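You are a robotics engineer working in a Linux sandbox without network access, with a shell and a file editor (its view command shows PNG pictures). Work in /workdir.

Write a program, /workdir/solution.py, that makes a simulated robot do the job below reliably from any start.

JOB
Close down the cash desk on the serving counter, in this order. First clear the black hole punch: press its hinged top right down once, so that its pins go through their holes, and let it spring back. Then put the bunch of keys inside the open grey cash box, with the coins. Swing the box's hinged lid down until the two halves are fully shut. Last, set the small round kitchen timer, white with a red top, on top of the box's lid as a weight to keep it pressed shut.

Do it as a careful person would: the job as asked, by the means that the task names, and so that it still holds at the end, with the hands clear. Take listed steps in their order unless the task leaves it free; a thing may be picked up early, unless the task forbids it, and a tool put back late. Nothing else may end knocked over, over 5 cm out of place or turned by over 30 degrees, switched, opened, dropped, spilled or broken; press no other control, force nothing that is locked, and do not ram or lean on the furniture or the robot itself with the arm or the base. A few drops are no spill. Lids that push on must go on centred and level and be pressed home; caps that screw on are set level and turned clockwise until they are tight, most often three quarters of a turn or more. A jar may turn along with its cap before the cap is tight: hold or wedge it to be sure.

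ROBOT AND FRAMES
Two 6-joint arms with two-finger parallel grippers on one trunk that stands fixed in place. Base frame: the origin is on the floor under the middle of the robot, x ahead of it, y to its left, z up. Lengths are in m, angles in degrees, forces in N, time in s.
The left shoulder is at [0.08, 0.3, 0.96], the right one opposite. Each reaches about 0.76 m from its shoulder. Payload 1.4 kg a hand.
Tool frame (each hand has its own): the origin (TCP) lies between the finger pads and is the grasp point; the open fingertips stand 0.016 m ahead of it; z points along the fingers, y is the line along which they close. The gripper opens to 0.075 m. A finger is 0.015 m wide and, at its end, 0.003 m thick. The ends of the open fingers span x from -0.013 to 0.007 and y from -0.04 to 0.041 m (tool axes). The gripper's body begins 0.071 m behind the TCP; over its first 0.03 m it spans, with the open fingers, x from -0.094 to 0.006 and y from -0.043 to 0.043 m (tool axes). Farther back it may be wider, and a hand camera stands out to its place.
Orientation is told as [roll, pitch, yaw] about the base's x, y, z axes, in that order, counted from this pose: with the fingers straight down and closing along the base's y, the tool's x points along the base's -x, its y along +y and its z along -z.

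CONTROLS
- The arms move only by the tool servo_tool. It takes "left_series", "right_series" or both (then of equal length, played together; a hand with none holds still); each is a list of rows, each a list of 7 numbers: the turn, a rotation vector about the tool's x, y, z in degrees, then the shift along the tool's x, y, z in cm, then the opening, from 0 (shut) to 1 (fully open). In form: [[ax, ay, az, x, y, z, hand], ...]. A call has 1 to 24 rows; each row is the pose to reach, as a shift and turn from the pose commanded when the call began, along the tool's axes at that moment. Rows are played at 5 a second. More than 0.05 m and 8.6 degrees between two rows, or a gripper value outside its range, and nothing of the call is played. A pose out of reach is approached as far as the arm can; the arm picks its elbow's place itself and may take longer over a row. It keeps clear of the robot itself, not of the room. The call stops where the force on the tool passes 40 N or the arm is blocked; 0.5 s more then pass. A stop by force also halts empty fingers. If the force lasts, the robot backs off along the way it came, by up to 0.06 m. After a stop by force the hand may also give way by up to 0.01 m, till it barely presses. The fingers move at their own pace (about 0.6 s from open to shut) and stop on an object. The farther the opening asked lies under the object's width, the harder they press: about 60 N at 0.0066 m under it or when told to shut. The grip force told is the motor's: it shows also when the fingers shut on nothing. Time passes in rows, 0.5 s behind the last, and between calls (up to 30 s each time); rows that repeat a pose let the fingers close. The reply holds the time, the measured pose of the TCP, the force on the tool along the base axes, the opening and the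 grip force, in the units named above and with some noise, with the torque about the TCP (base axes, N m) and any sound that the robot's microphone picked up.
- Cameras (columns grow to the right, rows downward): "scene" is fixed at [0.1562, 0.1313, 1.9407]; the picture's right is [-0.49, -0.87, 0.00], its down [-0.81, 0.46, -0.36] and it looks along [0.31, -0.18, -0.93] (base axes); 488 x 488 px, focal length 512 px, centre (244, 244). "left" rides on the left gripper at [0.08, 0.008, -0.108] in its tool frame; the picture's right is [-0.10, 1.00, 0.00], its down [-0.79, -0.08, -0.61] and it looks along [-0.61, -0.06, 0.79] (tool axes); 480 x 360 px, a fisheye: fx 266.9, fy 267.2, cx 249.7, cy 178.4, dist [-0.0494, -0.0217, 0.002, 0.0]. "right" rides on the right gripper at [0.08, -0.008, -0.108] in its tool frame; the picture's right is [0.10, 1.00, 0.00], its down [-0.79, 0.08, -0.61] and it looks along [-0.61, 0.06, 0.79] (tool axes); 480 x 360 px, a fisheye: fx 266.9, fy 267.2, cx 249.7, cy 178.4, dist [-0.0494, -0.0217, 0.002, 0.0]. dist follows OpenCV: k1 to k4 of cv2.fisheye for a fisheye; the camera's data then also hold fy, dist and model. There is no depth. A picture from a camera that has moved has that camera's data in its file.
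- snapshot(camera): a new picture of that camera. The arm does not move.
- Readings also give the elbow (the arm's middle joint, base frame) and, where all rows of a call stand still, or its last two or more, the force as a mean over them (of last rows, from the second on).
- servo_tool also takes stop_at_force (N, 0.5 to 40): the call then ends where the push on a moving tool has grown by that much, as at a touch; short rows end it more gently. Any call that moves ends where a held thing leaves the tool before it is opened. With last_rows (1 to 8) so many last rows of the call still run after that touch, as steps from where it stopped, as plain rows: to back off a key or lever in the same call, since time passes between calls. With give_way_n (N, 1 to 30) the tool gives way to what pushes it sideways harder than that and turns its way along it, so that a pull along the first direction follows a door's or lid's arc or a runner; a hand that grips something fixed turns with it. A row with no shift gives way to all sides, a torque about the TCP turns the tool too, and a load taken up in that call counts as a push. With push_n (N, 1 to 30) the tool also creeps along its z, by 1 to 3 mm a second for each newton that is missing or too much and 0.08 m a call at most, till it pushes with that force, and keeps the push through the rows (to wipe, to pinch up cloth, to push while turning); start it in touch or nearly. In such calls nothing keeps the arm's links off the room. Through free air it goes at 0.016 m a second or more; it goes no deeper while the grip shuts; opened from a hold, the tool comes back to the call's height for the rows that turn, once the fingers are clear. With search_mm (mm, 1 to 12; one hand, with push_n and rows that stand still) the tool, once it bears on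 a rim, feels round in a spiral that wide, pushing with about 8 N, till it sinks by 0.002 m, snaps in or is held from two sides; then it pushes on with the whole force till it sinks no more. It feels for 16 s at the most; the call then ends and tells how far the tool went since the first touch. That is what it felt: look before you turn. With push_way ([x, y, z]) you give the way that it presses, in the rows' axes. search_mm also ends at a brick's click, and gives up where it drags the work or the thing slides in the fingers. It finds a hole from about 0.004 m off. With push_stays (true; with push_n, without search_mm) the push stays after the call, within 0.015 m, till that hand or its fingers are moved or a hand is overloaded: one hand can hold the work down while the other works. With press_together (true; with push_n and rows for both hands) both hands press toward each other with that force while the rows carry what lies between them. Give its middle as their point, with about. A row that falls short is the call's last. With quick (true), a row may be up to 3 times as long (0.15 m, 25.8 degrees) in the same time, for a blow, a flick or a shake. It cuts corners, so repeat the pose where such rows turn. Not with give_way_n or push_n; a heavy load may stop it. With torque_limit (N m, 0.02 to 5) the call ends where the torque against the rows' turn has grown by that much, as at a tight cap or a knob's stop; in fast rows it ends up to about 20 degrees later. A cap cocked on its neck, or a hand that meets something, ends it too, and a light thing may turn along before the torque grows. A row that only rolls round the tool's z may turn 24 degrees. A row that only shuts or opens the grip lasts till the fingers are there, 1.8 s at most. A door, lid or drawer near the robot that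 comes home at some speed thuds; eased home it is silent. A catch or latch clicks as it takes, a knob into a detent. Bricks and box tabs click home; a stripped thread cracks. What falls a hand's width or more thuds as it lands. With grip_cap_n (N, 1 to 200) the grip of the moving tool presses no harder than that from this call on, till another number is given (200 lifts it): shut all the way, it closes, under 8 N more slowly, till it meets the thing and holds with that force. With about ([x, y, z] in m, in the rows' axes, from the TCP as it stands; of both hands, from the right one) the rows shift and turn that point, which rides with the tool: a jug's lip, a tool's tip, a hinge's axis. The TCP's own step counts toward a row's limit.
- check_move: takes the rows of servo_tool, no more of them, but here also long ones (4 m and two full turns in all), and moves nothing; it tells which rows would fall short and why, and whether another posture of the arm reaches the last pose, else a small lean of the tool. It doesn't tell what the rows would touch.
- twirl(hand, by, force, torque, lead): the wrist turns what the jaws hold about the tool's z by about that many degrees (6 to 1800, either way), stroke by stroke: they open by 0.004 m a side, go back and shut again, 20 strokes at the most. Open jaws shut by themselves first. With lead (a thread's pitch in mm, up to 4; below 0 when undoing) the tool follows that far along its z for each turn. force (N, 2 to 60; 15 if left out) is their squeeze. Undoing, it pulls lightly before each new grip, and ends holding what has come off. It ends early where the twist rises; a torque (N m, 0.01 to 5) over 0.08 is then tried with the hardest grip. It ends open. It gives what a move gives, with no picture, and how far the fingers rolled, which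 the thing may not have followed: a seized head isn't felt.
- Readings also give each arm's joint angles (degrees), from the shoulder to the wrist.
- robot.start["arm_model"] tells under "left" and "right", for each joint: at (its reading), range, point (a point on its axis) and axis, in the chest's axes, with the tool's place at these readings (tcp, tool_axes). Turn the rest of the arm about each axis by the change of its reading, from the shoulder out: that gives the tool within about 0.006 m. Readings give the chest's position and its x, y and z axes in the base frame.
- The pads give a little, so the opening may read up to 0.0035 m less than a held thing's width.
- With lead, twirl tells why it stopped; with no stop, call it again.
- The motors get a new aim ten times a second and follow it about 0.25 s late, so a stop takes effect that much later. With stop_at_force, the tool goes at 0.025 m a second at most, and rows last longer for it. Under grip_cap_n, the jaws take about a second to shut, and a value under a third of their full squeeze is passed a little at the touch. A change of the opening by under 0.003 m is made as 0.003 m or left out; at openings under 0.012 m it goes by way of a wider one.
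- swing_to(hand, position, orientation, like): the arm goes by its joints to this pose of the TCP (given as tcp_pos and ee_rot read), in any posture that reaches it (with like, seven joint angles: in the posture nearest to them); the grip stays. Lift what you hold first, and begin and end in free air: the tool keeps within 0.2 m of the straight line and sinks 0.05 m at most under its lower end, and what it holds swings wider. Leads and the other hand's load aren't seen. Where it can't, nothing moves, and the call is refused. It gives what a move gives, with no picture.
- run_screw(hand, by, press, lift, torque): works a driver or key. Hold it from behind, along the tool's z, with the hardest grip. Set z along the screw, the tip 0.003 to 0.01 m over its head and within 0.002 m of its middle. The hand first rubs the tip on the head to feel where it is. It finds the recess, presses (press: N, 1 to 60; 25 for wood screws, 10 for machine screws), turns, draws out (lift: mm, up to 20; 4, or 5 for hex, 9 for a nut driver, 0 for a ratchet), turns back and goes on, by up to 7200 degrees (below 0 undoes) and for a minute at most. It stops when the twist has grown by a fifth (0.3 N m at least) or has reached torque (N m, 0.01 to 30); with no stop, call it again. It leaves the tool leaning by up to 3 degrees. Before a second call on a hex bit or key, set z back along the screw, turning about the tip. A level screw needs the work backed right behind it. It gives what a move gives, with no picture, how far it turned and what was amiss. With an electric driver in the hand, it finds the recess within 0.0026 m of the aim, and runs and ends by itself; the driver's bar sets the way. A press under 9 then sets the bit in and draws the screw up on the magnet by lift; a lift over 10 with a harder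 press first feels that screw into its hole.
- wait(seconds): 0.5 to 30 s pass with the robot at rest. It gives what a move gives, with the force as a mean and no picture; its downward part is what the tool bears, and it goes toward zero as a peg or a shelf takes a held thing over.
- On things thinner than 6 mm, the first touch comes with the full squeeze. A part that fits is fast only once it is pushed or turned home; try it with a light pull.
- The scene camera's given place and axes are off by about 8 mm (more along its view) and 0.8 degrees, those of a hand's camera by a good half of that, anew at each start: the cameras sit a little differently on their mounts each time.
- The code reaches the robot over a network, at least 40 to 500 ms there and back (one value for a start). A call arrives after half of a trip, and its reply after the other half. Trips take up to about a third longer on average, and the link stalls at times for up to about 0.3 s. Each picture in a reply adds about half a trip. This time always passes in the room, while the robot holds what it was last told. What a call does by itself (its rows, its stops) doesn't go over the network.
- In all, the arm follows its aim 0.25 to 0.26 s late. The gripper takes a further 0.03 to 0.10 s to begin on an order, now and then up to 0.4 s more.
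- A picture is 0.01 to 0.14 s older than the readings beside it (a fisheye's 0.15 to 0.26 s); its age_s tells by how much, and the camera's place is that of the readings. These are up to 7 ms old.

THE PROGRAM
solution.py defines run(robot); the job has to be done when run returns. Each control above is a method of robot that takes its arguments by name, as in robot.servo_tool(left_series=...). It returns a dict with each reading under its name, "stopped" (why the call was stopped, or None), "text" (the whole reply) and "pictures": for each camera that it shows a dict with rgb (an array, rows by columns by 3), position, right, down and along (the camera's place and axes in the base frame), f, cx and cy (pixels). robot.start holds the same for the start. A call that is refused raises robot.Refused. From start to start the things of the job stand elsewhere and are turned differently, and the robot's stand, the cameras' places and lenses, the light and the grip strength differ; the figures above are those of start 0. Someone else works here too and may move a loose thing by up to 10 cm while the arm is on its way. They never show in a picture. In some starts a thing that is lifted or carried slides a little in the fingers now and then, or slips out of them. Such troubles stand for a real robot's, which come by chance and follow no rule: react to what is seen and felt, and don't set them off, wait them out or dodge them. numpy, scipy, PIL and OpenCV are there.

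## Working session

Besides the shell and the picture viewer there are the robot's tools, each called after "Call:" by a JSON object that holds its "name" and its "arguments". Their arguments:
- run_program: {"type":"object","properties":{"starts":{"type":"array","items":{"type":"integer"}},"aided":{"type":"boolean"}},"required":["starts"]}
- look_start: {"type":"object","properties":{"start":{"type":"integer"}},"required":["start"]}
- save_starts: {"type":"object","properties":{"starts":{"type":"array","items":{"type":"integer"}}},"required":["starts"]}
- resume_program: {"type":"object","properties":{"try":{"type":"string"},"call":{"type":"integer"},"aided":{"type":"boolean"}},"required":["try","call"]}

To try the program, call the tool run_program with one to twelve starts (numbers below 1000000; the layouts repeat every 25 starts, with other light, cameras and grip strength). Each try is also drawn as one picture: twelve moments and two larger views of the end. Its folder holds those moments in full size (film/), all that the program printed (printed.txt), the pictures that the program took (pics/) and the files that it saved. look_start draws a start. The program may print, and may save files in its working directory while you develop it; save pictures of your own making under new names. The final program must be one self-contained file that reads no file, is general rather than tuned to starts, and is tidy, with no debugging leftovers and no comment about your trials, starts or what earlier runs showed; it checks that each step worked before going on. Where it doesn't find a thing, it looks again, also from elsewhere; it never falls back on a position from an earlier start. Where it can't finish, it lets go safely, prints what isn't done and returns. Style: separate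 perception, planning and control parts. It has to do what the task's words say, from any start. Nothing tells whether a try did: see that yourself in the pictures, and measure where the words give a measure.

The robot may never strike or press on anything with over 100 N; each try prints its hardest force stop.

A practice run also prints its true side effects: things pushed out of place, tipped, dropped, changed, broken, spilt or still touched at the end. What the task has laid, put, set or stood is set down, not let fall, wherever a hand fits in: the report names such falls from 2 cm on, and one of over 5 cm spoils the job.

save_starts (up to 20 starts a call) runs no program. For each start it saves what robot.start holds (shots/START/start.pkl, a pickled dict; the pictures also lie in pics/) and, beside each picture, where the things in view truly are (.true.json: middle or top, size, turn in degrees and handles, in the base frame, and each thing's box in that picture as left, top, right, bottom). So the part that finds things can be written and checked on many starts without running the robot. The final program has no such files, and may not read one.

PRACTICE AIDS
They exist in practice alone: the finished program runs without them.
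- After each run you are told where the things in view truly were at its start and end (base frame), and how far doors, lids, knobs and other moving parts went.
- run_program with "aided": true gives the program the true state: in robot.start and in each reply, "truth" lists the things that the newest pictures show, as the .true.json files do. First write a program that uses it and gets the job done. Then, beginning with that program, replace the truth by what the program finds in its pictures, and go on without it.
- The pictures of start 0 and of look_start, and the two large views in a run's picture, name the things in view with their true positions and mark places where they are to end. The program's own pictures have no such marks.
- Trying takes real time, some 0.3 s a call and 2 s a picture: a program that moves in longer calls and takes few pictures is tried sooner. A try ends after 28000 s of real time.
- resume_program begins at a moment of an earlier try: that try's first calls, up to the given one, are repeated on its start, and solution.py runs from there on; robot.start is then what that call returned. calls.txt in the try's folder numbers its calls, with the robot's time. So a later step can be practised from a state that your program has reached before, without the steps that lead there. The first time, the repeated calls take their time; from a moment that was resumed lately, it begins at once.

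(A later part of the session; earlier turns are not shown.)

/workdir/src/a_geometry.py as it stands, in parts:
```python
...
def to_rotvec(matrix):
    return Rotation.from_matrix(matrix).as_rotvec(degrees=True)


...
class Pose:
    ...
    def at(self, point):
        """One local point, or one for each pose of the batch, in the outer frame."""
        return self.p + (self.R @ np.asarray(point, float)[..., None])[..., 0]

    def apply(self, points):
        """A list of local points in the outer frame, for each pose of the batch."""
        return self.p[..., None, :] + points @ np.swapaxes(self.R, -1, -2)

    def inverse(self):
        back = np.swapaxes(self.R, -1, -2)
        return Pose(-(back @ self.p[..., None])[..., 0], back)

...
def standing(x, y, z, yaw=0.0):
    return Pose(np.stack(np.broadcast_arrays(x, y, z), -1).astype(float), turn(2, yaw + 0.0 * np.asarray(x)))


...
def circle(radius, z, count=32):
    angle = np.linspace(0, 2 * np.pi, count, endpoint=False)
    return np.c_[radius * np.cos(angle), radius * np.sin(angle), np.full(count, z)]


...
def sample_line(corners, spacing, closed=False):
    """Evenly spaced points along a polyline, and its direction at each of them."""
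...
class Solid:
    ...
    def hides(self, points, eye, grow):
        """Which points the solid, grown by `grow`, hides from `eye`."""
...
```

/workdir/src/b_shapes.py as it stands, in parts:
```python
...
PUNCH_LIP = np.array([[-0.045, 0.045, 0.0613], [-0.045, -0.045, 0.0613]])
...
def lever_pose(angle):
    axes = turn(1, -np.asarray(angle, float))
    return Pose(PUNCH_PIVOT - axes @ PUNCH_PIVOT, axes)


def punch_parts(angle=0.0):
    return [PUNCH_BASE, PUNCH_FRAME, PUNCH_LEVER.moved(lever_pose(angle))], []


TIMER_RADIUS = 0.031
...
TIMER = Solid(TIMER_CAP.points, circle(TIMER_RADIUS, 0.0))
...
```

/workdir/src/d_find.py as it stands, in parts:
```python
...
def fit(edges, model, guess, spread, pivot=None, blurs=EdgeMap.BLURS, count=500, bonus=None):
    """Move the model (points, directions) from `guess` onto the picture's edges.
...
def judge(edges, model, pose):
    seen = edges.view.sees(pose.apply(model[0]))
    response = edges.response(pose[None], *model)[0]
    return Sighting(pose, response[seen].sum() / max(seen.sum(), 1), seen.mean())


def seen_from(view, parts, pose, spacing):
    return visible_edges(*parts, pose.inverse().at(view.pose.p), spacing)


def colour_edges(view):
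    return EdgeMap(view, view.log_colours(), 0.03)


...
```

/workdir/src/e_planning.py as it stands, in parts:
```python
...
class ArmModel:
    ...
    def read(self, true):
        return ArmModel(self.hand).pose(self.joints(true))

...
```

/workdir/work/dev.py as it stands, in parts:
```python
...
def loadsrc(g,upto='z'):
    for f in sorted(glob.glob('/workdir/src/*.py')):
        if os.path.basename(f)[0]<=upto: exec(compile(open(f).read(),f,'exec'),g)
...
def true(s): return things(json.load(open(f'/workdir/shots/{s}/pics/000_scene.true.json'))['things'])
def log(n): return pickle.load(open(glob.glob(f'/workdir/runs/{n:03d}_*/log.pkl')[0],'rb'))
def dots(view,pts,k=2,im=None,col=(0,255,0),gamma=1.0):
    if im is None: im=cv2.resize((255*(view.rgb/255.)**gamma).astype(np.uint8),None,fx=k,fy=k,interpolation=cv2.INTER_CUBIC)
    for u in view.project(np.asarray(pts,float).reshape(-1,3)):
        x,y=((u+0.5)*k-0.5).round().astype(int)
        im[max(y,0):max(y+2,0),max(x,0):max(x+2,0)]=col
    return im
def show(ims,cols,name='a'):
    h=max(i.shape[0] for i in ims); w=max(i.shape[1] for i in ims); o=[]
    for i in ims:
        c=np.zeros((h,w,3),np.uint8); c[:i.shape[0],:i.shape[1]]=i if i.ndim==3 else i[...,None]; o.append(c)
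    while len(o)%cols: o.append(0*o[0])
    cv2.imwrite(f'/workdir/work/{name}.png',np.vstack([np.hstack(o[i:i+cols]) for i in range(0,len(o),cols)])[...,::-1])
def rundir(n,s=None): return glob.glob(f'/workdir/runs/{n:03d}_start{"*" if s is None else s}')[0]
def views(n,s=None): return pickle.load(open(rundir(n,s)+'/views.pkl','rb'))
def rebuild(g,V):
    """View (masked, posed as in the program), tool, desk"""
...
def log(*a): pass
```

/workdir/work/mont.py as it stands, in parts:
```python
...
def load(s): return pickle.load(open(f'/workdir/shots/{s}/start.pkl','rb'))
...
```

```bash
cd /workdir; cat work/debug.py work/dev.py work/t_plan.py work/sheet.py; ls runs | tail -8; ls shots | wc -l; cat runs/011_start5/log.txt | cut -c1-200 | head -120
```

```text
import pickle, copy
np.set_printoptions(precision=1, suppress=True, linewidth=200)
VIEWS, LINES, CLOCK = [], [], [0]
def log(*a):
    line = " ".join(f"{x:.4g}" if isinstance(x, float) else str(x) for x in a)
    LINES.append(f"[{CLOCK[0]}] " + line)
    if not line.startswith("  "): print(LINES[-1])
def watch(job):
    class Spy:
        def __init__(s, r): s.r = r; s.start = r.start; s.Refused = r.Refused
        def __getattr__(s, n):
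            def f(**k):
                CLOCK[0] += 1; r = getattr(s.r, n)(**k)
                if r.get("stopped"): log("STOPPED", r["stopped"])
                for l in r.get("text", "").splitlines():
                    if l.startswith("heard"): log(l)
                if n == "snapshot":
                    c = k["camera"]; a = job.arms.get(c)
                    VIEWS.append(dict(n=CLOCK[0], cam=c, pic=r["pictures"][c], truth=r.get("truth"), fix=(job.scene_fix.p, job.scene_fix.R),
                        desk={k: (v.p, v.R) if isinstance(v, Pose) else v for k, v in vars(job.desk).items()},
                        arms={h: dict(read=(a.reading.p, a.reading.R), err=a.model.joint_error, base=a.model.base, width=a.width,
                                      mount=(a.mount.p, a.mount.R), told=(a.told_mount.p, a.told_mount.R)) for h, a in job.arms.items()}))
                return r
            return f
    job.robot = Spy(job.robot)
    for a in job.arms.values(): a.robot = job.robot
def dump(job):
    pickle.dump(VIEWS, open("views.pkl", "wb")); open("log.txt", "w").write("\n".join(LINES) + "\n")
import sys,pickle,json,glob,time,os
import numpy as np, cv2
sys.path.insert(0,'/workdir/work')
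def loadsrc(g,upto='z'):
    for f in sorted(glob.glob('/workdir/src/*.py')):
        if os.path.basename(f)[0]<=upto: exec(compile(open(f).read(),f,'exec'),g)
def start(s): return pickle.load(open(f'/workdir/shots/{s}/start.pkl','rb'))
def things(lst):
    o={'coins':[]}
    for t in lst:
        if t['name']=='coin': o['coins'].append(t['centre'])
        elif 'centre' in t: o[t['name']]=t
    return o
def true(s): return things(json.load(open(f'/workdir/shots/{s}/pics/000_scene.true.json'))['things'])
def log(n): return pickle.load(open(glob.glob(f'/workdir/runs/{n:03d}_*/log.pkl')[0],'rb'))
def dots(view,pts,k=2,im=None,col=(0,255,0),gamma=1.0):
    if im is None: im=cv2.resize((255*(view.rgb/255.)**gamma).astype(np.uint8),None,fx=k,fy=k,interpolation=cv2.INTER_CUBIC)
    for u in view.project(np.asarray(pts,float).reshape(-1,3)):
        x,y=((u+0.5)*k-0.5).round().astype(int)
        im[max(y,0):max(y+2,0),max(x,0):max(x+2,0)]=col
    return im
def show(ims,cols,name='a'):
    h=max(i.shape[0] for i in ims); w=max(i.shape[1] for i in ims); o=[]
    for i in ims:
        c=np.zeros((h,w,3),np.uint8); c[:i.shape[0],:i.shape[1]]=i if i.ndim==3 else i[...,None]; o.append(c)
    while len(o)%cols: o.append(0*o[0])
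    cv2.imwrite(f'/workdir/work/{name}.png',np.vstack([np.hstack(o[i:i+cols]) for i in range(0,len(o),cols)])[...,::-1])
def rundir(n,s=None): return glob.glob(f'/workdir/runs/{n:03d}_start{"*" if s is None else s}')[0]
def views(n,s=None): return pickle.load(open(rundir(n,s)+'/views.pkl','rb'))
def rebuild(g,V):
    """View (masked, posed as in the program), tool, desk"""
    Pose=g['Pose']; v=g['View'](V['pic']); d=g['Desk'](**{k:(Pose(*x) if isinstance(x,tuple) else x) for k,x in V['desk'].items()})
    ms={}
    for h,a in V['arms'].items():
        m=g['ArmModel'](h,a['err']); m.base=a['base']; ms[h]=m
    if V['cam']=='scene':
        v.pose=Pose(*V['fix'])@v.pose
        for h,a in V['arms'].items():
            t=ms[h].true(Pose(*a['read'])); v.cover([s.moved(t) for s in g['hand_solids'](a['width'])],3); v.cover_balls(*ms[h].balls(t))
        return v,None,d
    a=V['arms'][V['cam']]; t=ms[V['cam']].true(v.pose@Pose(*a['told']).inverse()); v.pose=t@Pose(*a['mount'])
    v.cover([s.moved(t) for s in g['hand_solids'](a['width'])],4)
    return v,t,d
def log(*a): pass
from dev import *; loadsrc(globals(),'f')
np.set_printoptions(precision=0,suppress=True,linewidth=200)
def desk_of(s):
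    T=true(s)
    for h in ('left','right'):
        f=f'/workdir/shots/{s}/pics/000_{h}.true.json'
        T={**things(json.load(open(f))['things']),**T}
    for k in (s+25,s-25):
        if 0<=k<40: T={**true(k),**T}
    P=lambda n,y=0: standing(*T[n]['centre'][:2],.88,T[n]['yaw']+y) if n in T else None
    d=Desk(P('cash box'),LID_OPEN,P('hole punch',90),P('kitchen timer'),P('bunch of keys')); d.extend(); return d
A={h:ArmModel(h) for h in SIDES}
def tilt(P): return np.degrees(np.arccos(-P.R[...,2,2]))
if __name__=='__main__':
  for s in map(int,sys.argv[2:]):
    d=desk_of(s); t=time.time(); o=f'{s:2d} yaw {d.box.yaw:4.0f}'
    if 'p' in sys.argv[1]:
        p=cheapest(plan_punch_press(a,d) for a in A.values()); o+=f' | punch {p.hand[0]} {p.cost:.1f} t{tilt(p.poses[2]):.0f}'
    if 'k' in sys.argv[1] and d.keys is not None:
        p=plan_key_grasp(A['right'],d); g=p.poses[2]; k=g.inverse()@d.keys
        q=plan_key_drop(A['right'],d,k)
        o+=f' | keys {p.cost:.1f} t{tilt(g):.0f} tw{(k.inverse().yaw+90)%180-90:.0f} ln{np.degrees(g.R[2,1]):.0f} drop {q.cost:.1f} t{tilt(q.poses[2]):.0f} {1000*d.box.inverse().at(q.poses[2].p)[:2]}'
    if 't' in sys.argv[1] and d.timer is not None:
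        d.lid=0
        for p in [cheapest(plan_timer_grasp(a,d) for a in A.values())]:
            a=A.get(p.hand)
            if np.isfinite(p.cost):
                q=plan_timer_drop(a,d,p.poses[2].inverse()@d.timer)
                o+=f' | timer {a.hand[0]} {p.cost:.1f} t{tilt(p.poses[2]):.0f} h{1000*(p.poses[2].p[2]-.88):.0f} {1000*d.box.inverse().at(q.poses[1].p)[:2]}'
        d.lid=105
    if 'l' in sys.argv[1]:
        p=cheapest(plan_lid_swing(a,d) for a in A.values()); q=A[p.hand].joints(p.poses)
        o+=f' | lid {p.hand[0]} {p.cost:.1f} n{len(q)} {q[1,3:]} {q[-3,3:]}'
        d.lid=0; p=cheapest(plan_lid_press(a,d) for a in A.values()); o+=f' press {p.hand[0]} {p.cost:.1f} t{tilt(p.poses[2]):.0f}'; d.lid=105
    print(o,f'{time.time()-t:.0f}s',flush=True)
import sys,cv2,numpy as np,glob,os
def sheet(files,out,cols=3,w=600,flip=True):
    ims=[]
    for f in files:
        im=cv2.imread(f)
        if flip and 'scene' not in f and 'pics/' in f: im=im[::-1,::-1].copy()
        h=int(w*0.75)
        s=min(w/im.shape[1],h/im.shape[0]) if any('scene' not in x for x in files) else w/im.shape[1]
        if all('scene' in x for x in files): h=w
        im=cv2.resize(im,None,fx=s,fy=s,interpolation=cv2.INTER_CUBIC if s>1 else cv2.INTER_AREA)
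        c=np.zeros((h,w,3),np.uint8); c[:im.shape[0],:im.shape[1]]=im[:h,:w]
        cv2.putText(c,os.path.basename(f)[:-4],(3,16),0,0.55,(0,255,0),1)
        ims.append(c)
    while len(ims)%cols: ims.append(0*ims[0])
    cv2.imwrite(out,np.vstack([np.hstack(ims[i:i+cols]) for i in range(0,len(ims),cols)]))
if __name__=='__main__':
    d=glob.glob(f'/workdir/runs/{int(sys.argv[1]):03d}_*')[0]
    cols=int(sys.argv[2]); w=int(sys.argv[3])
    fs=sorted(glob.glob(d+'/pics/*.png'))
    if len(sys.argv)>4:
        if sys.argv[4].isdigit(): fs=[f for n in sys.argv[4:] for f in fs if int(os.path.basename(f).split('_')[0])==int(n)]
        else: fs=[f for f in fs if any(k in os.path.basename(f) for k in sys.argv[4:])]
    sheet(fs,'/workdir/work/a.png',cols,w)
010_start3
010_start5
011_start0
011_start14
011_start16
011_start3
011_start5
011_start9
40
[0]   STEP get_ready
[3]   see box [489.4 -94.7 882.2] 7.2 match 0.53 share 1.00
[3]   lid 105
[3]   see punch [499.6 203.9 880. ] -0.1 match 0.47 share 1.00
[3]   see timer [471.3  73.8 880. ] 0.0 match 0.68 share 0.45
[3]   see keys [ 450.6 -450.5  878. ] -9.3 match 0.43 share 1.00
[6]   cal left match 0.53 share 0.83 misfit 0.3 [503.8 -93.7] [-0.2 -0.9 -0.1 -0.7 -1.1  1.9]
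[8]   cal left match 0.54 share 0.85 misfit 0.9 [507.6 -95.9] [-0.2 -0.2 -0.3 -1.5 -1.2  2.1]
[10]   cal left match 0.58 share 0.87 misfit 1.1 [508.1 -96.1] [-0.2 -0.3  0.2 -2.  -1.2  2.1]
[16]   cal right match 0.53 share 0.93 misfit 1.1 [506.5 -94.1] [-0.2  0.5  0.4  1.4 -0.  -1.4]
[18]   cal right match 0.56 share 0.96 misfit 1.1 [505.5 -93.4] [-0.6 -0.3  0.5  1.8  0.7 -1.5]
[20]   cal right match 0.54 share 0.91 misfit 1.1 [505.8 -92.8] [-0.8 -0.1  0.4  1.8  1.  -1.5]
[21]   STEP clear_punch
[21]   plan punch left cost 1.2 [-12.7  30.6  71.7  64.8   1.1  -2. ]
[24]   see punch [519.4 206.6 880.7] -0.6 match 0.56 share 1.00
[29]     sink below -14.2 lag 0.0 [ 5.3 -1.   0.9] [0.5 0.1]
[30]     sink below -7.2 lag 2.0 [ 6.  -1.2  1.7] [ 1.6 -0.2]
[31]     sink below -0.8 lag 4.5 [ 6.1 -1.8  2.1] [ 0.6 -0. ]
[32]     sink below -0.3 lag 13.1 [ 7.7 -1.6  6.9] [0.8 0.2]
[33]     sink below 0.8 lag 21.0 [3.9 0.1 9.3] [1.2 0.5]
[34]     sink below 3.0 lag 27.8 [ 2.7  0.1 10.4] [1.1 0.5]
[35]     sink below 5.8 lag 34.0 [ 0.5  0.  12.4] [ 0.9 -0. ]
[36]     sink below 8.7 lag 40.1 [-0.6 -0.5 15. ] [ 0.9 -0.4]
[37]     sink below 10.7 lag 47.0 [-2.1  0.1 17.1] [ 0.9 -0.1]
[38]     sink below 13.7 lag 53.0 [-2.2  0.  20. ] [ 0.2 -0.7]
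[39]     sink below 16.8 lag 58.9 [-2.3  0.9 21.6] [0.2 0.3]
[40]     sink below 20.3 lag 64.4 [-5.7 -0.1 24.2] [-0.6 -0.8]
[41] heard: thud
[41]     sink below 24.2 lag 69.6 [-6.8  2.3 25.9] [-1.4 -0.4]
[42]     sink below 28.1 lag 74.7 [-6.3  0.5 28.9] [-2.6 -0.1]
[43]     sink below 29.0 lag 82.8 [-9.1  1.5 32.1] [-2.3 -0.9]
[45]   STEP stow_keys
[45]   plan keys right cost 0.3 [-20.1  37.3  72.7  58.8   3.9  12.5]
[50]   see keys [ 469.8 -498.4  880. ] -13.2 match 0.51 share 0.88
[50]   plan keys right cost 0.3 [-25.9  43.2  62.7  62.9   4.2  14.3]
[53]   see keys [ 468.5 -508.8  880.8] -13.2 match 0.50 share 1.00
[53]   plan keys right cost 0.3 [-27.1  44.3  60.9  63.8   4.4  15.5]
[55]   see keys [ 469.  -508.6  879.8] -12.1 match 0.47 share 1.00
[58]   see keys [ 471.7 -507.3  879. ] -14.1 match 0.45 share 1.00
[61]     sink below -10.7 lag 0.0 [-10.6   4.8  -2.8] [-0.4 -0.2]
[62]     sink below -6.2 lag 0.6 [ 6.7 -3.1  1.3] [-1.1  0.8]
[63]     sink below -3.1 lag 2.5 [ 5.  -3.   3.9] [-1.   0.5]
[64]     sink below -2.9 lag 7.3 [ 8.9 -5.3  6.4] [-0.5  1.1]
[65]   see keys [ 471.  -507.2  880.4] -13.3 match 0.50 share 1.00
[65]   straddle [ 1.7 -0.9  1.6] 1.16
[67]   grip 0.0496
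[68] STOPPED stopped in row 6 (right hand): the held thing left the tool; the commanded pose is now the measured one
[68]   TROUBLE the right arm was stopped: stopped in row 6 (right hand): the held thing left the tool; the commanded pose is now the measured one
[72]   see box [505.5 -92.8 880.9] 7.2 match 0.53 share 1.00
[72]   lid 105
[72]   see punch [516.3 205.9 880. ] 0.2 match 0.47 share 1.00
[72]   see timer [487.3  75.6 880. ] -0.0 match 0.70 share 0.45
[72]   see keys [ 475.  -513.2  878. ] -9.8 match 0.43 share 1.00
[72]   plan keys right cost 0.3 [-27.1  46.9  56.3  66.1   4.9  18.9]
[75]   see keys [ 468.3 -507.5  881. ] -12.6 match 0.44 share 1.00
[75]   plan keys right cost 0.3 [-26.9  44.1  61.2  63.7   4.5  15.9]
[77]   see keys [ 468.8 -508.2  880.4] -11.8 match 0.45 share 1.00
[80]   see keys [ 469.7 -508.   879.9] -13.1 match 0.46 share 1.00
[82]     sink below -10.1 lag 0.0 [ 1.4 -1.8  2.5] [-1.4  0.6]
[83]     sink below -4.3 lag -0.7 [ 1.4 -0.7  1.5] [-0.5 -0.3]
[84]     sink below -2.1 lag 2.0 [ 4.2 -3.6  5.4] [-0.8  0.2]
[85]     sink below -1.7 lag 6.7 [ 4.6 -2.8  6.6] [-0.5  0.6]
[86]   see keys [ 469.4 -508.7  880. ] -13.4 match 0.49 share 1.00
[86]   straddle [0.9 0.2 1.6] 0.6311
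[88]   grip 0.0496
[92]   see box [505.1 -91.6 882.6] 7.4 match 0.56 share 0.56
[95]     sink below -6.3 lag 0.0 [5.4 2.8 0.4] [ 0.8 -0.2]
[96]     sink below -1.2 lag -0.1 [ 4.9  1.4 -0.2] [ 1.1 -0.4]
[97]     sink below 3.2 lag 0.5 [10.5  5.7  2.3] [0.1 0.8]
[97]   release 0.0496
[100]   see keys [ 481.6 -100.2  885.8] -10.6 match 0.56 share 1.00
[100]   STEP swing_lid
[100]   plan box right cost 4.0 [-6.7 26.5 79.9 60.5 55.8  3.4]
[103]   see box [508.2 -94.1 883.1] 6.8 match 0.54 share 0.70
[108]    lid [-0.5 -4.9 -0.3] [6.7 6.3 6.3] 
[110]    lid [-0.5  5.   4.6] [4.7 0.  2.1] 
[112]    lid [-0.8  3.1  4.1] [0.4 0.  1. ] 
[114] heard: click
[114]    lid [ 2.5 -1.5 -1.7] [-3.7  2.3 -0.9] heard: click
[118]   see box [503.8 -93.7 888.7] 6.9 match 0.55 share 1.00
[118]   lid 0
[118]   see punch [516.2 205.5 880. ] 0.3 match 0.47 share 1.00
[118]   see timer [487.3  75.9 880. ] 0.0 match 0.69 share 1.00
[118]   STEP latch_lid
[118]   plan box right cost 1.4 [20.3 36.1 57.  63.9 -1.   1.5]
[121]   see box [502.5 -90.7 879.6] 6.1 match 0.56 share 0.69
[123]     sink below -11.4 lag 0.0 [-1.5 -1.5 -0.4] [0.2 0.4]
[124]     sink below -2.9 lag -0.4 [7.2 1.9 3.3] [-0.  0.]
[125]     sink below -0.4 lag 5.1 [7.  2.3 4.9] [-0.4 -0.3]
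[126]     sink below -0.0 lag 12.7 [5.  1.2 4.9] [-0.2 -0.2]
[127]     sink below 0.6 lag 20.0 [5.  1.6 7.9] [-0.1  0.1]
[128]     sink below 1.1 lag 27.5 [ 3.5  1.2 10.8] [0.1 0.2]
[129]     sink below 1.9 lag 34.8 [ 2.   0.1 12.9] [ 0.2 -0.2]
[129]   pressed heard: click
[130]   STEP weight_lid
[130]   plan timer right cost 1.8 [ 47.3  45.   60.8  35.9 -24.9 -27.5]
[133]   see timer [487.4  76.9 885.8] 0.0 match 0.67 share 1.00
[136]   see timer [491.7  75.2 885.5] -0.0 match 0.57 share 1.00
[139]   see timer [447.9  62.2 882.1] -0.0 match 0.35 share 0.49
[139]   TROUBLE the timer has moved
[144]   see box [504. -94. 888.] 7.0 match 0.55 share 1.00
[144]   lid 0
[144]   see punch [516.4 205.8 880. ] 0.2 match 0.47 share 1.00
[144]   see timer [487.4  75.9 880. ] -0.0 match 0.70 share 1.00
[144]   plan timer right cost 1.8 [ 47.6  39.9  72.4  23.2 -24.8 -22.3]
[148]   see timer [488.8  77.  885.4] -0.0 match 0.64 share 1.00
[151]   see timer [490.8  76.1 885.1] 0.0 match 0.52 share 1.00
[154]   see timer [  0.    0.  885.1] 0.0 match 0.00 share 0.00
[154]   TROUBLE the timer has moved
[159]   see box [504.1 -93.9 887.8] 6.9 match 0.55 share 1.00
[159]   lid 0
[159]   see punch [516.4 205.7 880. ] 0.2 match 0.47 share 1.00
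[159]   see timer [487.8  75.6 880. ] -0.0 match 0.70 share 1.00
```

```bash
cd /workdir/work; cat > t_k.py <<'EOF'
from dev import *; loadsrc(globals(),'f')
V=views(11,5); ims=[]
for W in V:
    if W['n'] in (133,136,139,154):
        v,t,d=rebuild(globals(),W)
        pose=standing(0.4917,0.0752,0.8855)
        m=seen_from(v,([TIMER],[circle(TIMER_RADIUS,0.0)]),pose,0.003)
        ims.append(dots(v,pose.apply(m[0]))[::-1,::-1])
show(ims,2)
EOF
OMP_NUM_THREADS=1 python3 t_k.py
```

```text
(no output)
```

View /workdir/work/a.png

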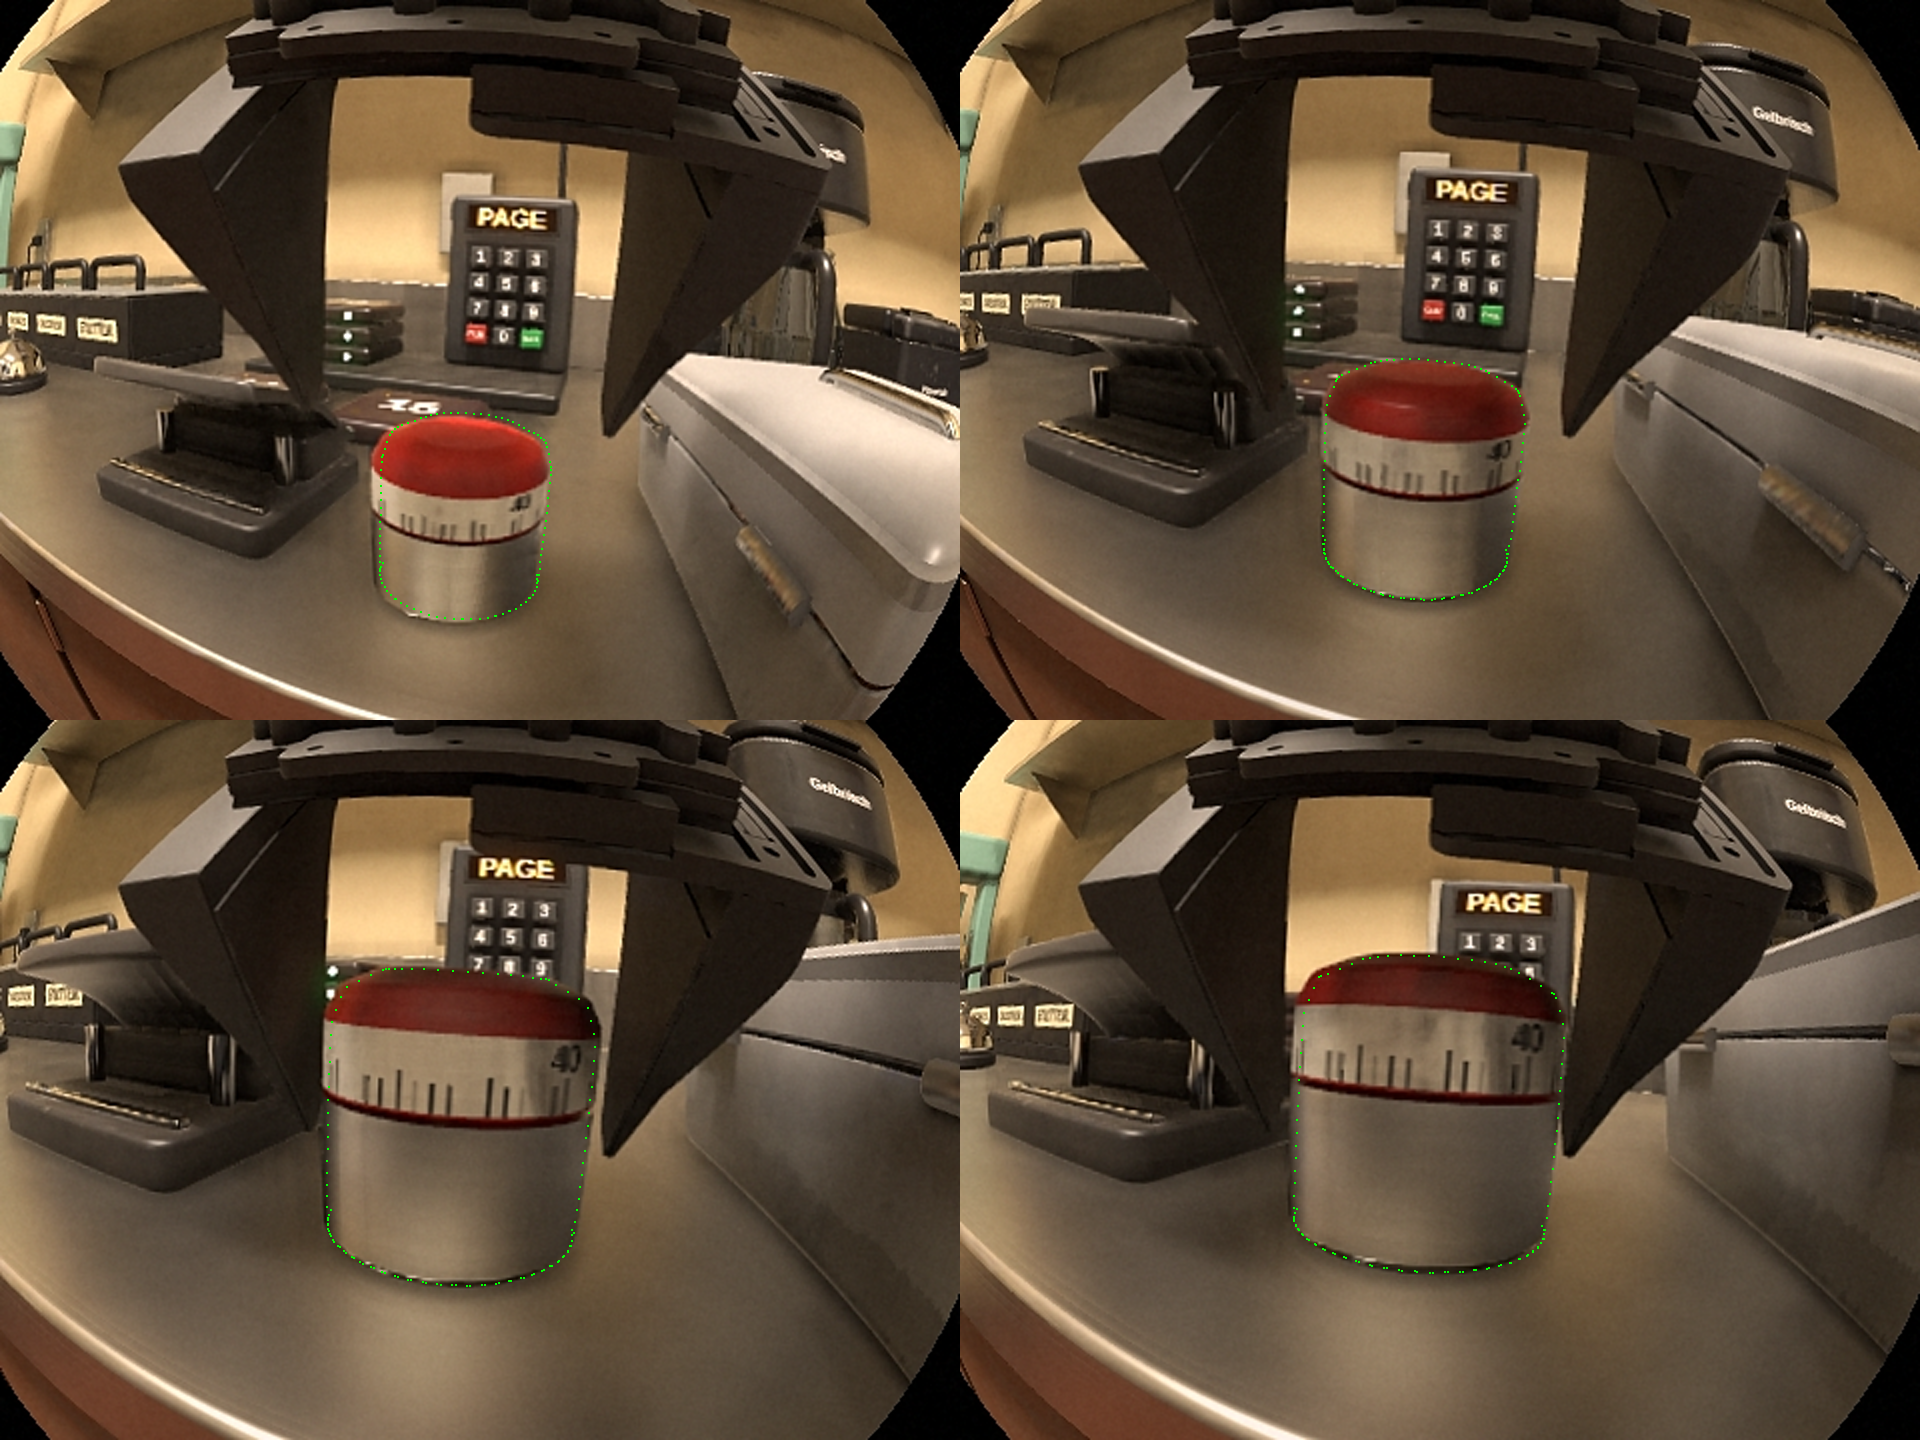

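```bash
cd /workdir; for s in 0 3 9 14 16; do echo == $s; sed -n '/STEP clear_punch/,/STEP stow_keys/p' runs/011_start$s/log.txt | grep -E 'sink|heard|STOP|plan' | sed 's/ \+/ /g' | cut -c1-70 | tail -12; done
```

```text
== 0
[31] sink below 5.1 lag 14.9 [4.8 0.2 7.6] [ 1.6 -0.5]
[32] sink below 8.9 lag 20.1 [1.8 0.4 8.9] [ 1.3 -0.1]
[33] sink below 14.0 lag 23.9 [ 1.4 -0.2 10.3] [1.1 0.1]
[34] sink below 19.6 lag 27.4 [ 1.3 0.1 13. ] [ 0.1 -1. ]
[35] heard: thud
[35] sink below 22.9 lag 33.1 [ 0.1 0.4 16.6] [-0.3 0.3]
[36] sink below 23.0 lag 41.9 [-1.3 0.2 17.7] [-0.4 -0.5]
[37] sink below 23.5 lag 50.4 [-1.8 0.1 20.5] [-0.6 -0.5]
[38] sink below 24.3 lag 58.6 [-4.6 1. 22.7] [-0.8 -0.3]
[39] sink below 25.0 lag 66.9 [-5.8 1.7 26.6] [-1.2 -0.2]
[40] sink below 29.2 lag 71.7 [-8.2 1.3 28.9] [-2.3 0.1]
[41] sink below 31.3 lag 78.6 [-8.8 0.6 32.1] [-2. -0.6]
== 3
[35] sink below 5.1 lag 23.4 [ 2.2 -1. 10. ] [-0.5 -0.1]
[36] sink below 8.4 lag 29.1 [ 3.1 -0.6 12.6] [-0.3 0. ]
[37] sink below 10.3 lag 36.2 [-0.8 0.1 13.6] [-0.2 -0.3]
[38] sink below 13.1 lag 42.4 [-1.1 1.5 15.7] [-0.1 -0.1]
[39] sink below 16.7 lag 47.8 [-1.4 0.4 18.3] [-0.6 -0.2]
[40] sink below 21.0 lag 52.5 [-3. 0.4 20.8] [-1.4 -0.9]
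[41] heard: thud
[41] sink below 24.6 lag 57.9 [-4.2 1.5 22.1] [-1.9 -0.5]
[42] sink below 25.2 lag 66.3 [-6.9 2.7 25.2] [-2. -0.6]
[43] sink below 29.3 lag 71.2 [-7.3 1.9 27. ] [-3.1 -0.1]
[44] sink below 30.2 lag 79.3 [-8.6 4.1 29.4] [-3.6 -0.1]
[45] sink below 32.3 lag 86.2 [-9.5 3.6 32.5] [-2.7 -0.2]
== 9
[40] sink below 8.5 lag 27.6 [ 1.8 -1.2 11.8] [-7.8 0.1]
[41] sink below 9.7 lag 35.4 [ 0.9 -0.7 12.2] [-7.9 0.3]
[42] sink below 12.1 lag 42.0 [-0.6 0.1 14. ] [-7.7 0.7]
[43] sink below 15.3 lag 47.8 [-2.1 0.7 16.2] [-7.7 0.5]
[44] sink below 17.2 lag 54.9 [-3.8 0.5 17.8] [-7.6 0.2]
[45] sink below 19.9 lag 61.2 [-5.1 1.3 19.8] [-7.4 0.8]
[46] heard: thud
[46] sink below 23.2 lag 66.9 [-7.4 0.3 22.3] [-8.1 0.7]
[47] sink below 26.2 lag 72.9 [-7.9 0.6 23.2] [-8.4 0.8]
[48] sink below 29.3 lag 78.8 [-9.1 2. 26. ] [-9.3 1.3]
[49] sink below 31.0 lag 86.1 [-10.5 0.9 29. ] [-8.7 0.9]
[50] STOPPED stopped in row 3 (left hand): the force on the tool passe
== 14
[32] sink below 6.4 lag 23.2 [ 4.9 -1.2 8.4] [ 1.3 -0.5]
[33] sink below 10.8 lag 27.8 [ 1.1 -0.4 12. ] [ 0.8 -0.2]
[34] sink below 14.4 lag 33.2 [ 0.3 0.7 13. ] [ 0.6 -0.3]
[35] sink below 19.1 lag 37.5 [-0.6 0.5 15.3] [-0.1 -0.6]
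[36] heard: thud
[36] sink below 22.7 lag 42.9 [-1. -0.3 17.4] [-0.8 -0.2]
[37] sink below 23.2 lag 51.4 [-1.7 0.4 20.2] [-0.8 0.3]
[38] sink below 23.9 lag 59.7 [-4.9 0.3 23.2] [-1. 0.2]
[39] sink below 24.8 lag 67.8 [-6.2 2.3 26.7] [-1.1 0.4]
[40] sink below 29.1 lag 72.5 [-7.8 2.3 28.5] [-2.2 0.5]
[41] sink below 31.4 lag 79.2 [-8.3 1.6 31.4] [-2. -0.]
[42] sink below 32.3 lag 87.3 [-9.4 2.2 37.2] [-2.4 0.1]
== 16
[32] sink below -0.2 lag 22.6 [4.8 0. 9.5] [0.7 0.6]
[33] sink below 3.2 lag 28.2 [ 2.8 -0.6 10.9] [0.4 0.5]
[34] sink below 5.6 lag 34.8 [ 0.1 0.8 13.2] [0.5 0.5]
[35] sink below 7.7 lag 41.7 [-1.2 0.5 15.2] [0.7 0.5]
[36] sink below 11.3 lag 47.2 [-0.6 1.1 17.7] [ 0.1 -0.5]
[37] sink below 14.4 lag 53.1 [-3.9 0.6 20. ] [-0. 0.1]
[38] sink below 18.1 lag 58.4 [-7. 1.7 20.9] [-0.6 -0. ]
[39] heard: thud
[39] sink below 20.9 lag 64.6 [-6. 1.7 24.1] [-1.2 0.5]
[40] sink below 24.9 lag 69.6 [-7.1 2.3 25.7] [-2.3 0.2]
[41] sink below 27.1 lag 76.4 [-10.8 3.4 28.2] [-3.3 -0.7]
[42] sink below 28.9 lag 83.5 [-10.1 2.5 32.2] [-2.8 -0.5]
```

```bash
cd /workdir; sed -n '/STEP clear_punch/,/STEP stow_keys/p' runs/011_start9/log.txt | sed 's/ \+/ /g' | cut -c1-170 | head -12;  sed -n '25,40p' runs/011_start9/calls.txt | cut -c1-250; cd work; cat > t_k.py <<'EOF'
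from dev import *; loadsrc(globals(),'f')
ims=[]
for s in (0,3,5,9,14,16):
    V=[W for W in views(11,s) if W['cam']!='scene']
    W=V[7] if s!=9 else V[8]
    L=open(rundir(11,s)+'/log.txt').read().split('STEP stow_keys')[0].split('\n')[-1]
    n=int(L[1:L.index(']')])
    W=[W for W in V if W['n']<=n][-1]
    v,t,d=rebuild(globals(),W)
    pose=d.punch
    m=seen_from(v,punch_parts(16),pose,0.003)
    im=dots(v,pose.apply(m[0]),gamma=.6)
    im=dots(v,(pose@lever_pose(16)).apply(sample_line(PUNCH_LIP,.003)[0]),im=im,col=(255,0,0))
    ims.append(im[::-1,::-1][200:,160:800])
show(ims,3)
EOF
OMP_NUM_THREADS=1 python3 t_k.py
```

```text
[24] STEP clear_punch
[24] plan punch left cost 1.3 [-5.3 36.3 62.8 63. 1.7 2.5]
[27] see punch [573.2 254.7 879.2] -1.5 match 0.57 share 1.00
[27] plan punch left cost 1.4 [-5.4 33.9 67.1 58. 1.7 2.5]
[29] see punch [573.3 254.6 879.6] -1.4 match 0.58 share 1.00
[34] sink below -18.0 lag 0.0 [-1.9 0.4 0.9] [ 0.4 -0.2]
[35] sink below -5.2 lag -3.7 [ 0.8 -0.6 2.2] [-0.6 -0. ]
[36] sink below 0.2 lag -0.1 [2.7 0.3 3.8] [-3.4 1.1]
[37] sink below 0.9 lag 8.2 [ 4.6 -1.7 6.9] [-5.1 0.6]
[38] sink below 3.2 lag 14.9 [ 4. -0.1 8. ] [-6.2 0.5]
[39] sink below 5.5 lag 21.6 [ 3. -0.9 9.9] [-7. -0.1]
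[40] sink below 8.5 lag 27.6 [ 1.8 -1.2 11.8] [-7.8 0.1]
25 90.5 s servo_tool
26 94.0 s servo_tool
27 94.2 s snapshot
28 96.3 s servo_tool
29 96.5 s snapshot
30 98.5 s servo_tool
31 99.6 s servo_tool
32 100.5 s servo_tool
33 101.5 s servo_tool
34 102.5 s servo_tool
35 103.8 s servo_tool
36 105.1 s servo_tool
37 106.4 s servo_tool
38 107.7 s servo_tool
39 109.0 s servo_tool
40 110.3 s servo_tool
```

View /workdir/work/a.png

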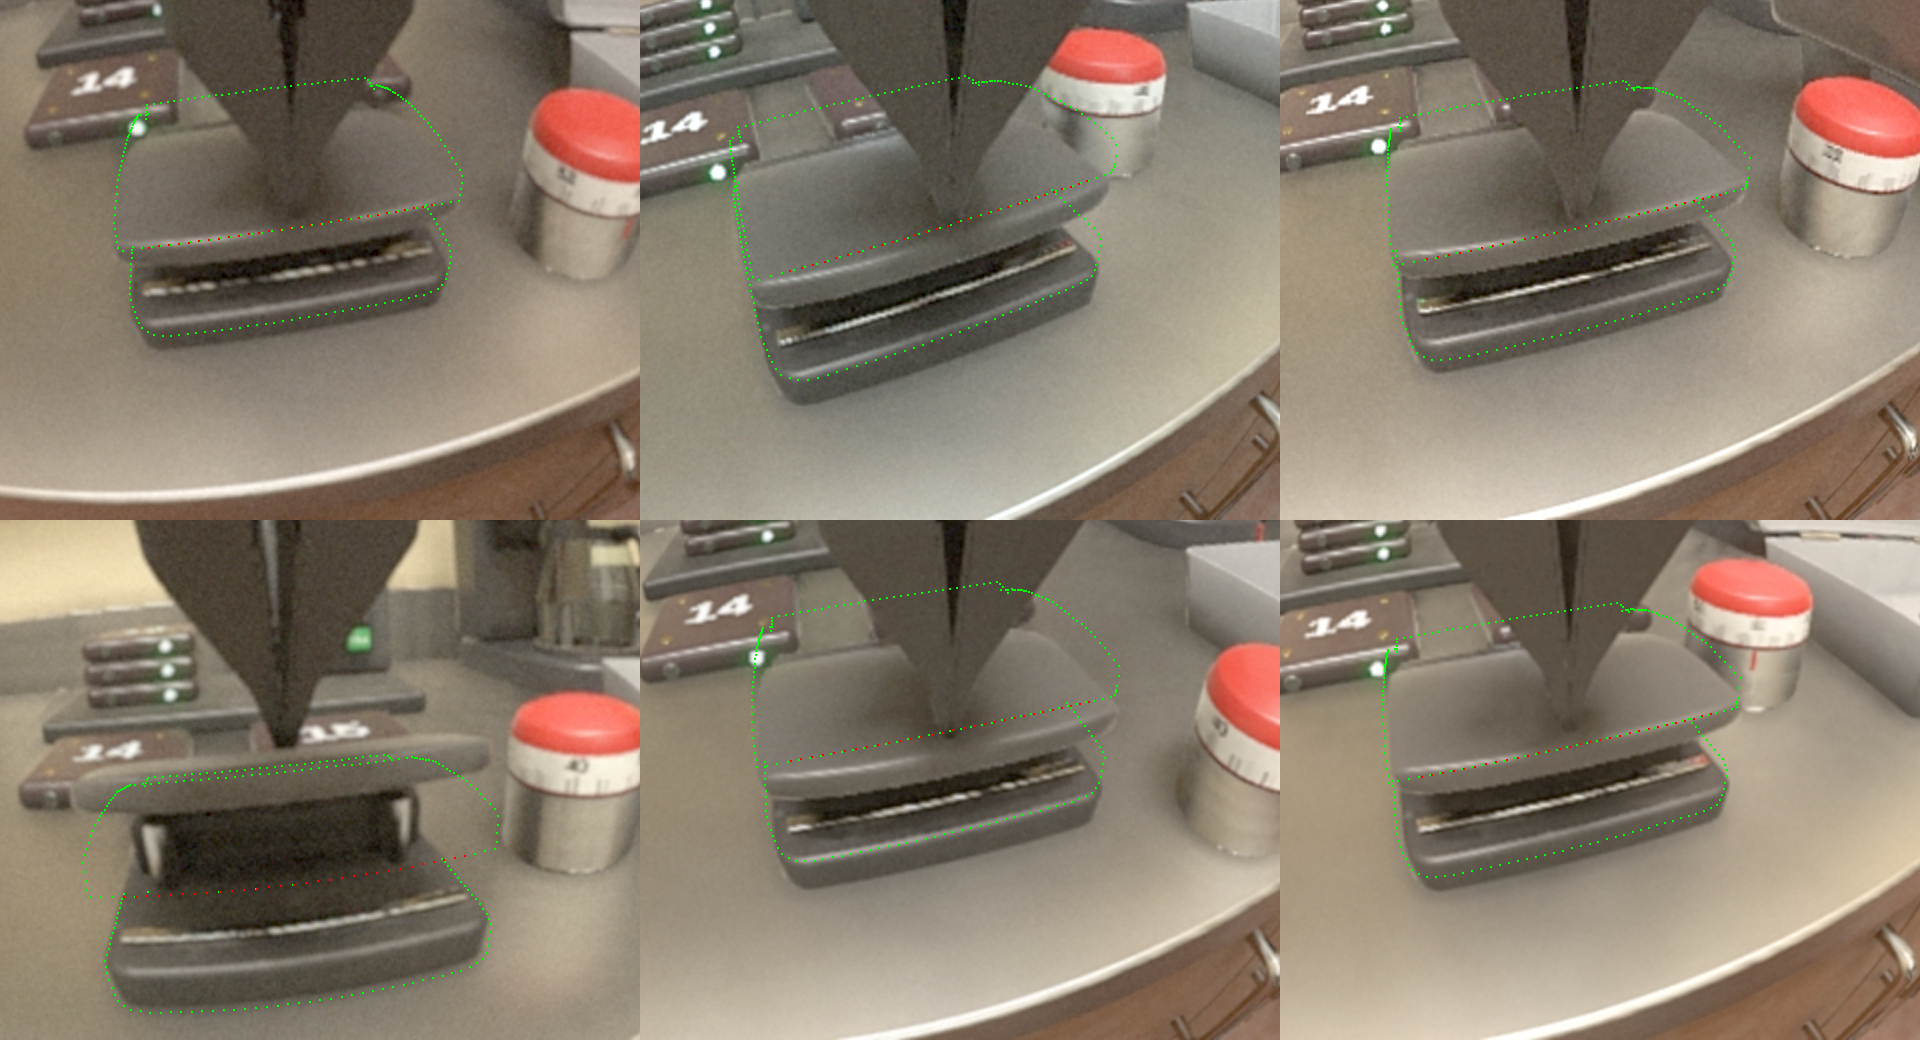

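```bash
cd /workdir/work; cat > t_k.py <<'EOF'
from dev import *; loadsrc(globals(),'f')
np.set_printoptions(precision=2,suppress=True,linewidth=200)
V=views(11,5)
for W in V:
    if W['n'] in (133,136,139,148,151,154):
        v,t,d=rebuild(globals(),W)
        pose=standing(0.4917,0.0752,0.8855)
        e=colour_edges(v)
        m=seen_from(v,([TIMER],[circle(.0304,0.0485)]),pose,0.003)
        s=fit(e,m,pose,[1,1,.01,.004,.004,.004])
        r=[]
        for z in np.arange(.027,.054,.001):
            p,dd=sample_line(circle(.031,z),.003,True); k=~TIMER.hides(p,s.pose.inverse().at(v.pose.p),-.0012)
            r.append(judge(e,(p[k],dd[k]),s.pose).match)
        print(W['n'],1000*s.pose.p,to_rotvec(s.pose.R),round(s.match,2),np.array(r))
EOF
OMP_NUM_THREADS=1 python3 t_k.py; grep -h -i timer ../shots/0/pics/000_scene.true.json | head -3; python3 -c "
import json
for t in json.load(open('/workdir/shots/0/pics/000_scene.true.json'))['things']:
    if t['name'] in('kitchen timer','cash box','bunch of keys','hole punch'): print(t)
print({k:v for k,v in json.load(open('/workdir/shots/0/pics/000_scene.true.json')).items() if k!='things'})" | cut -c1-700
```

```text
133 [487.86  76.7  885.32] [-0.29  0.15 -0.  ] 0.47 [0.04 0.05 0.07 0.1  0.22 0.41 0.47 0.53 0.4  0.16 0.08 0.07 0.09 0.11 0.1  0.09 0.07 0.05 0.04 0.05 0.14 0.41 0.57 0.3  0.12 0.08 0.08]
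136 [492.17  74.76 885.13] [-0.77  0.12  0.  ] 0.46 [0.03 0.04 0.06 0.1  0.27 0.56 0.52 0.51 0.18 0.04 0.02 0.03 0.06 0.09 0.07 0.06 0.04 0.02 0.02 0.03 0.1  0.38 0.55 0.18 0.11 0.11 0.06]
139 [491.22  74.66 885.93] [-0.16  1.12  0.  ] 0.48 [0.03 0.02 0.02 0.01 0.06 0.59 0.35 0.44 0.03 0.   0.01 0.   0.02 0.02 0.02 0.02 0.03 0.02 0.01 0.02 0.03 0.19 0.42 0.02 0.03 0.02 0.09]
148 [490.11  76.94 884.87] [-0.19  0.15  0.  ] 0.5 [0.04 0.02 0.03 0.09 0.32 0.5  0.5  0.45 0.19 0.05 0.04 0.05 0.08 0.08 0.06 0.06 0.05 0.03 0.02 0.04 0.16 0.46 0.45 0.15 0.07 0.06 0.05]
151 [492.58  75.77 884.23] [-0.94  0.74 -0.  ] 0.49 [0.05 0.05 0.05 0.07 0.29 0.53 0.46 0.43 0.11 0.04 0.03 0.03 0.06 0.05 0.05 0.05 0.04 0.03 0.03 0.02 0.06 0.41 0.46 0.12 0.07 0.03 0.02]
154 [490.66  75.5  886.36] [-0.25  0.8  -0.01] 0.45 [0.01 0.01 0.01 0.01 0.03 0.62 0.32 0.51 0.02 0.   0.   0.   0.01 0.02 0.04 0.03 0.02 0.02 0.03 0.01 0.02 0.18 0.51 0.09 0.04 0.08 0.03]
{"time_s": 0.0, "things": [{"name": "hole punch lever", "centre": [0.51, 0.26, 0.938], "handles": [[0.483, 0.26, 0.952]], "moves": "turns", "axis": [0.0, -1.0, 0.0], "pivot": [0.549, 0.26, 0.914], "now": -0.0, "shut_open": [0.0, 16.0], "box": [76, 285, 136, 333]}, {"name": "bunch of keys", "centre": [0.481, -0.286, 0.883], "size": [0.07, 0.064, 0.007], "yaw": 82.0, "tilt": 0, "foot_top_z": [0.88, 0.887], "box": [321, 206, 352, 230]}, {"name": "cash box", "top": [0.507, -0.05, 0.884], "size": [0.229, 0.147], "yaw": -93.0}, {"name": "cash box lid", "centre": [0.637, -0.056, 1.014], "handles": [[0.643, -0.057, 1.1]], "moves": "turns", "axis": [0.05, 1.0, 0.0], "pivot": [0.593, -0.054, 0.934], "now": 105.0, "shut_open": [0.0, 105.0], "box": [148, 127, 274, 233]}, {"name": "kitchen timer", "centre": [0.489, 0.132, 0.897], "size": [0.062, 0.062, 0.034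], "yaw": -92.0, "tilt": 0, "foot_top_z": [0.88, 0.914], "box": [158, 290, 185, 312]}, {"name": "hole punch", "centre": [0.52, 0.26, 0.899], "size": [0.115, 0.105, 0.038], "yaw": -90.0, "tilt": 0, "foot_top_z": [0.88, 0.918], "box": [76, 281, 144, 343]}, {"name": "coin", "centre": [0.484, -0.126, 0.885], "size": [0.024, 0.024, 0.002], "yaw": -109.0, "tilt": 0, "foot_top_z": [0.884, 0.886], "box": [271, 240, 282, 251]}, {"name": "dial", "centre": [0.489, 0.132, 0.928], "moves": "turns", "axis": [0.0, 0.0, -1.0], "pivot": [0.489, 0.132, 0.919], "now": 0.0, "shut_open": [0.0, 355.0], "box": [153, 277, 184, 308]}, {"name": "coin", "centre": [0.483, -0.076, 0.885], "size": [0.024, 0.024, 0.002], "yaw": -69.0, "tilt": 0, "foot_top_z": [0.884, 0.886], "box": [251, 251, 262, 262]}, {"name": "coin", "centre": [0.534, -0.124, 0.885], "size": [0.024, 0.024, 0.002], "yaw": 91.0, "tilt": 0, "foot_top_z": [0.884, 0.886], "box": [259, 223, 270, 233]}, {"name": "coin", "centre": [0.533, -0.074, 0.885], "size": [0.024, 0.024, 0.002], "yaw": 131.0, "tilt": 0, "foot_top_z": [0.884, 0.886], "box": [240, 233, 251, 243]}, {"name": "cash box", "centre": [0.507, -0.05, 0.906], "size": [0.25, 0.168, 0.053], "yaw": -93.0, "tilt": 0, "foot_top_z": [0.88, 0.933], "box": [173, 191, 310, 305]}, {"name": "coin", "centre": [0.481, -0.026, 0.885], "size": [0.024, 0.024, 0.002], "yaw": -29.0, "tilt": 0, "foot_top_z": [0.884, 0.886], "box": [231, 262, 243, 272]}, {"name": "coin", "centre": [0.48, 0.024, 0.885], "size": [0.024, 0.024, 0.002], "yaw": 11.0, "tilt": 0, "foot_top_z": [0.884, 0.886], "box": [211, 272, 223, 283]}, {"name": "card reader cancel key", "centre": [0.64, -0.411, 0.905], "handles": [[0.64, -0.411, 0.906]], "moves": "slides", "axis": [0.18, -0.03, -0.98], "now": -0.0, "shut_open": [0.0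, 0.002], "box": [344, 132, 351, 139]}, {"name": "coin", "centre": [0.53, 0.026, 0.885], "size": [0.024, 0.024, 0.002], "yaw": -149.0, "tilt": 0, "foot_top_z": [0.884, 0.886], "box": [201, 254, 212, 265]}]}
{'name': 'bunch of keys', 'centre': [0.481, -0.286, 0.883], 'size': [0.07, 0.064, 0.007], 'yaw': 82.0, 'tilt': 0, 'foot_top_z': [0.88, 0.887], 'box': [321, 206, 352, 230]}
{'name': 'cash box', 'top': [0.507, -0.05, 0.884], 'size': [0.229, 0.147], 'yaw': -93.0}
{'name': 'kitchen timer', 'centre': [0.489, 0.132, 0.897], 'size': [0.062, 0.062, 0.034], 'yaw': -92.0, 'tilt': 0, 'foot_top_z': [0.88, 0.914], 'box': [158, 290, 185, 312]}
{'name': 'hole punch', 'centre': [0.52, 0.26, 0.899], 'size': [0.115, 0.105, 0.038], 'yaw': -90.0, 'tilt': 0, 'foot_top_z': [0.88, 0.918], 'box': [76, 281, 144, 343]}
{'name': 'cash box', 'centre': [0.507, -0.05, 0.906], 'size': [0.25, 0.168, 0.053], 'yaw': -93.0, 'tilt': 0, 'foot_top_z': [0.88, 0.933], 'box': [173, 191, 310, 305]}
{'time_s': 0.0}
```

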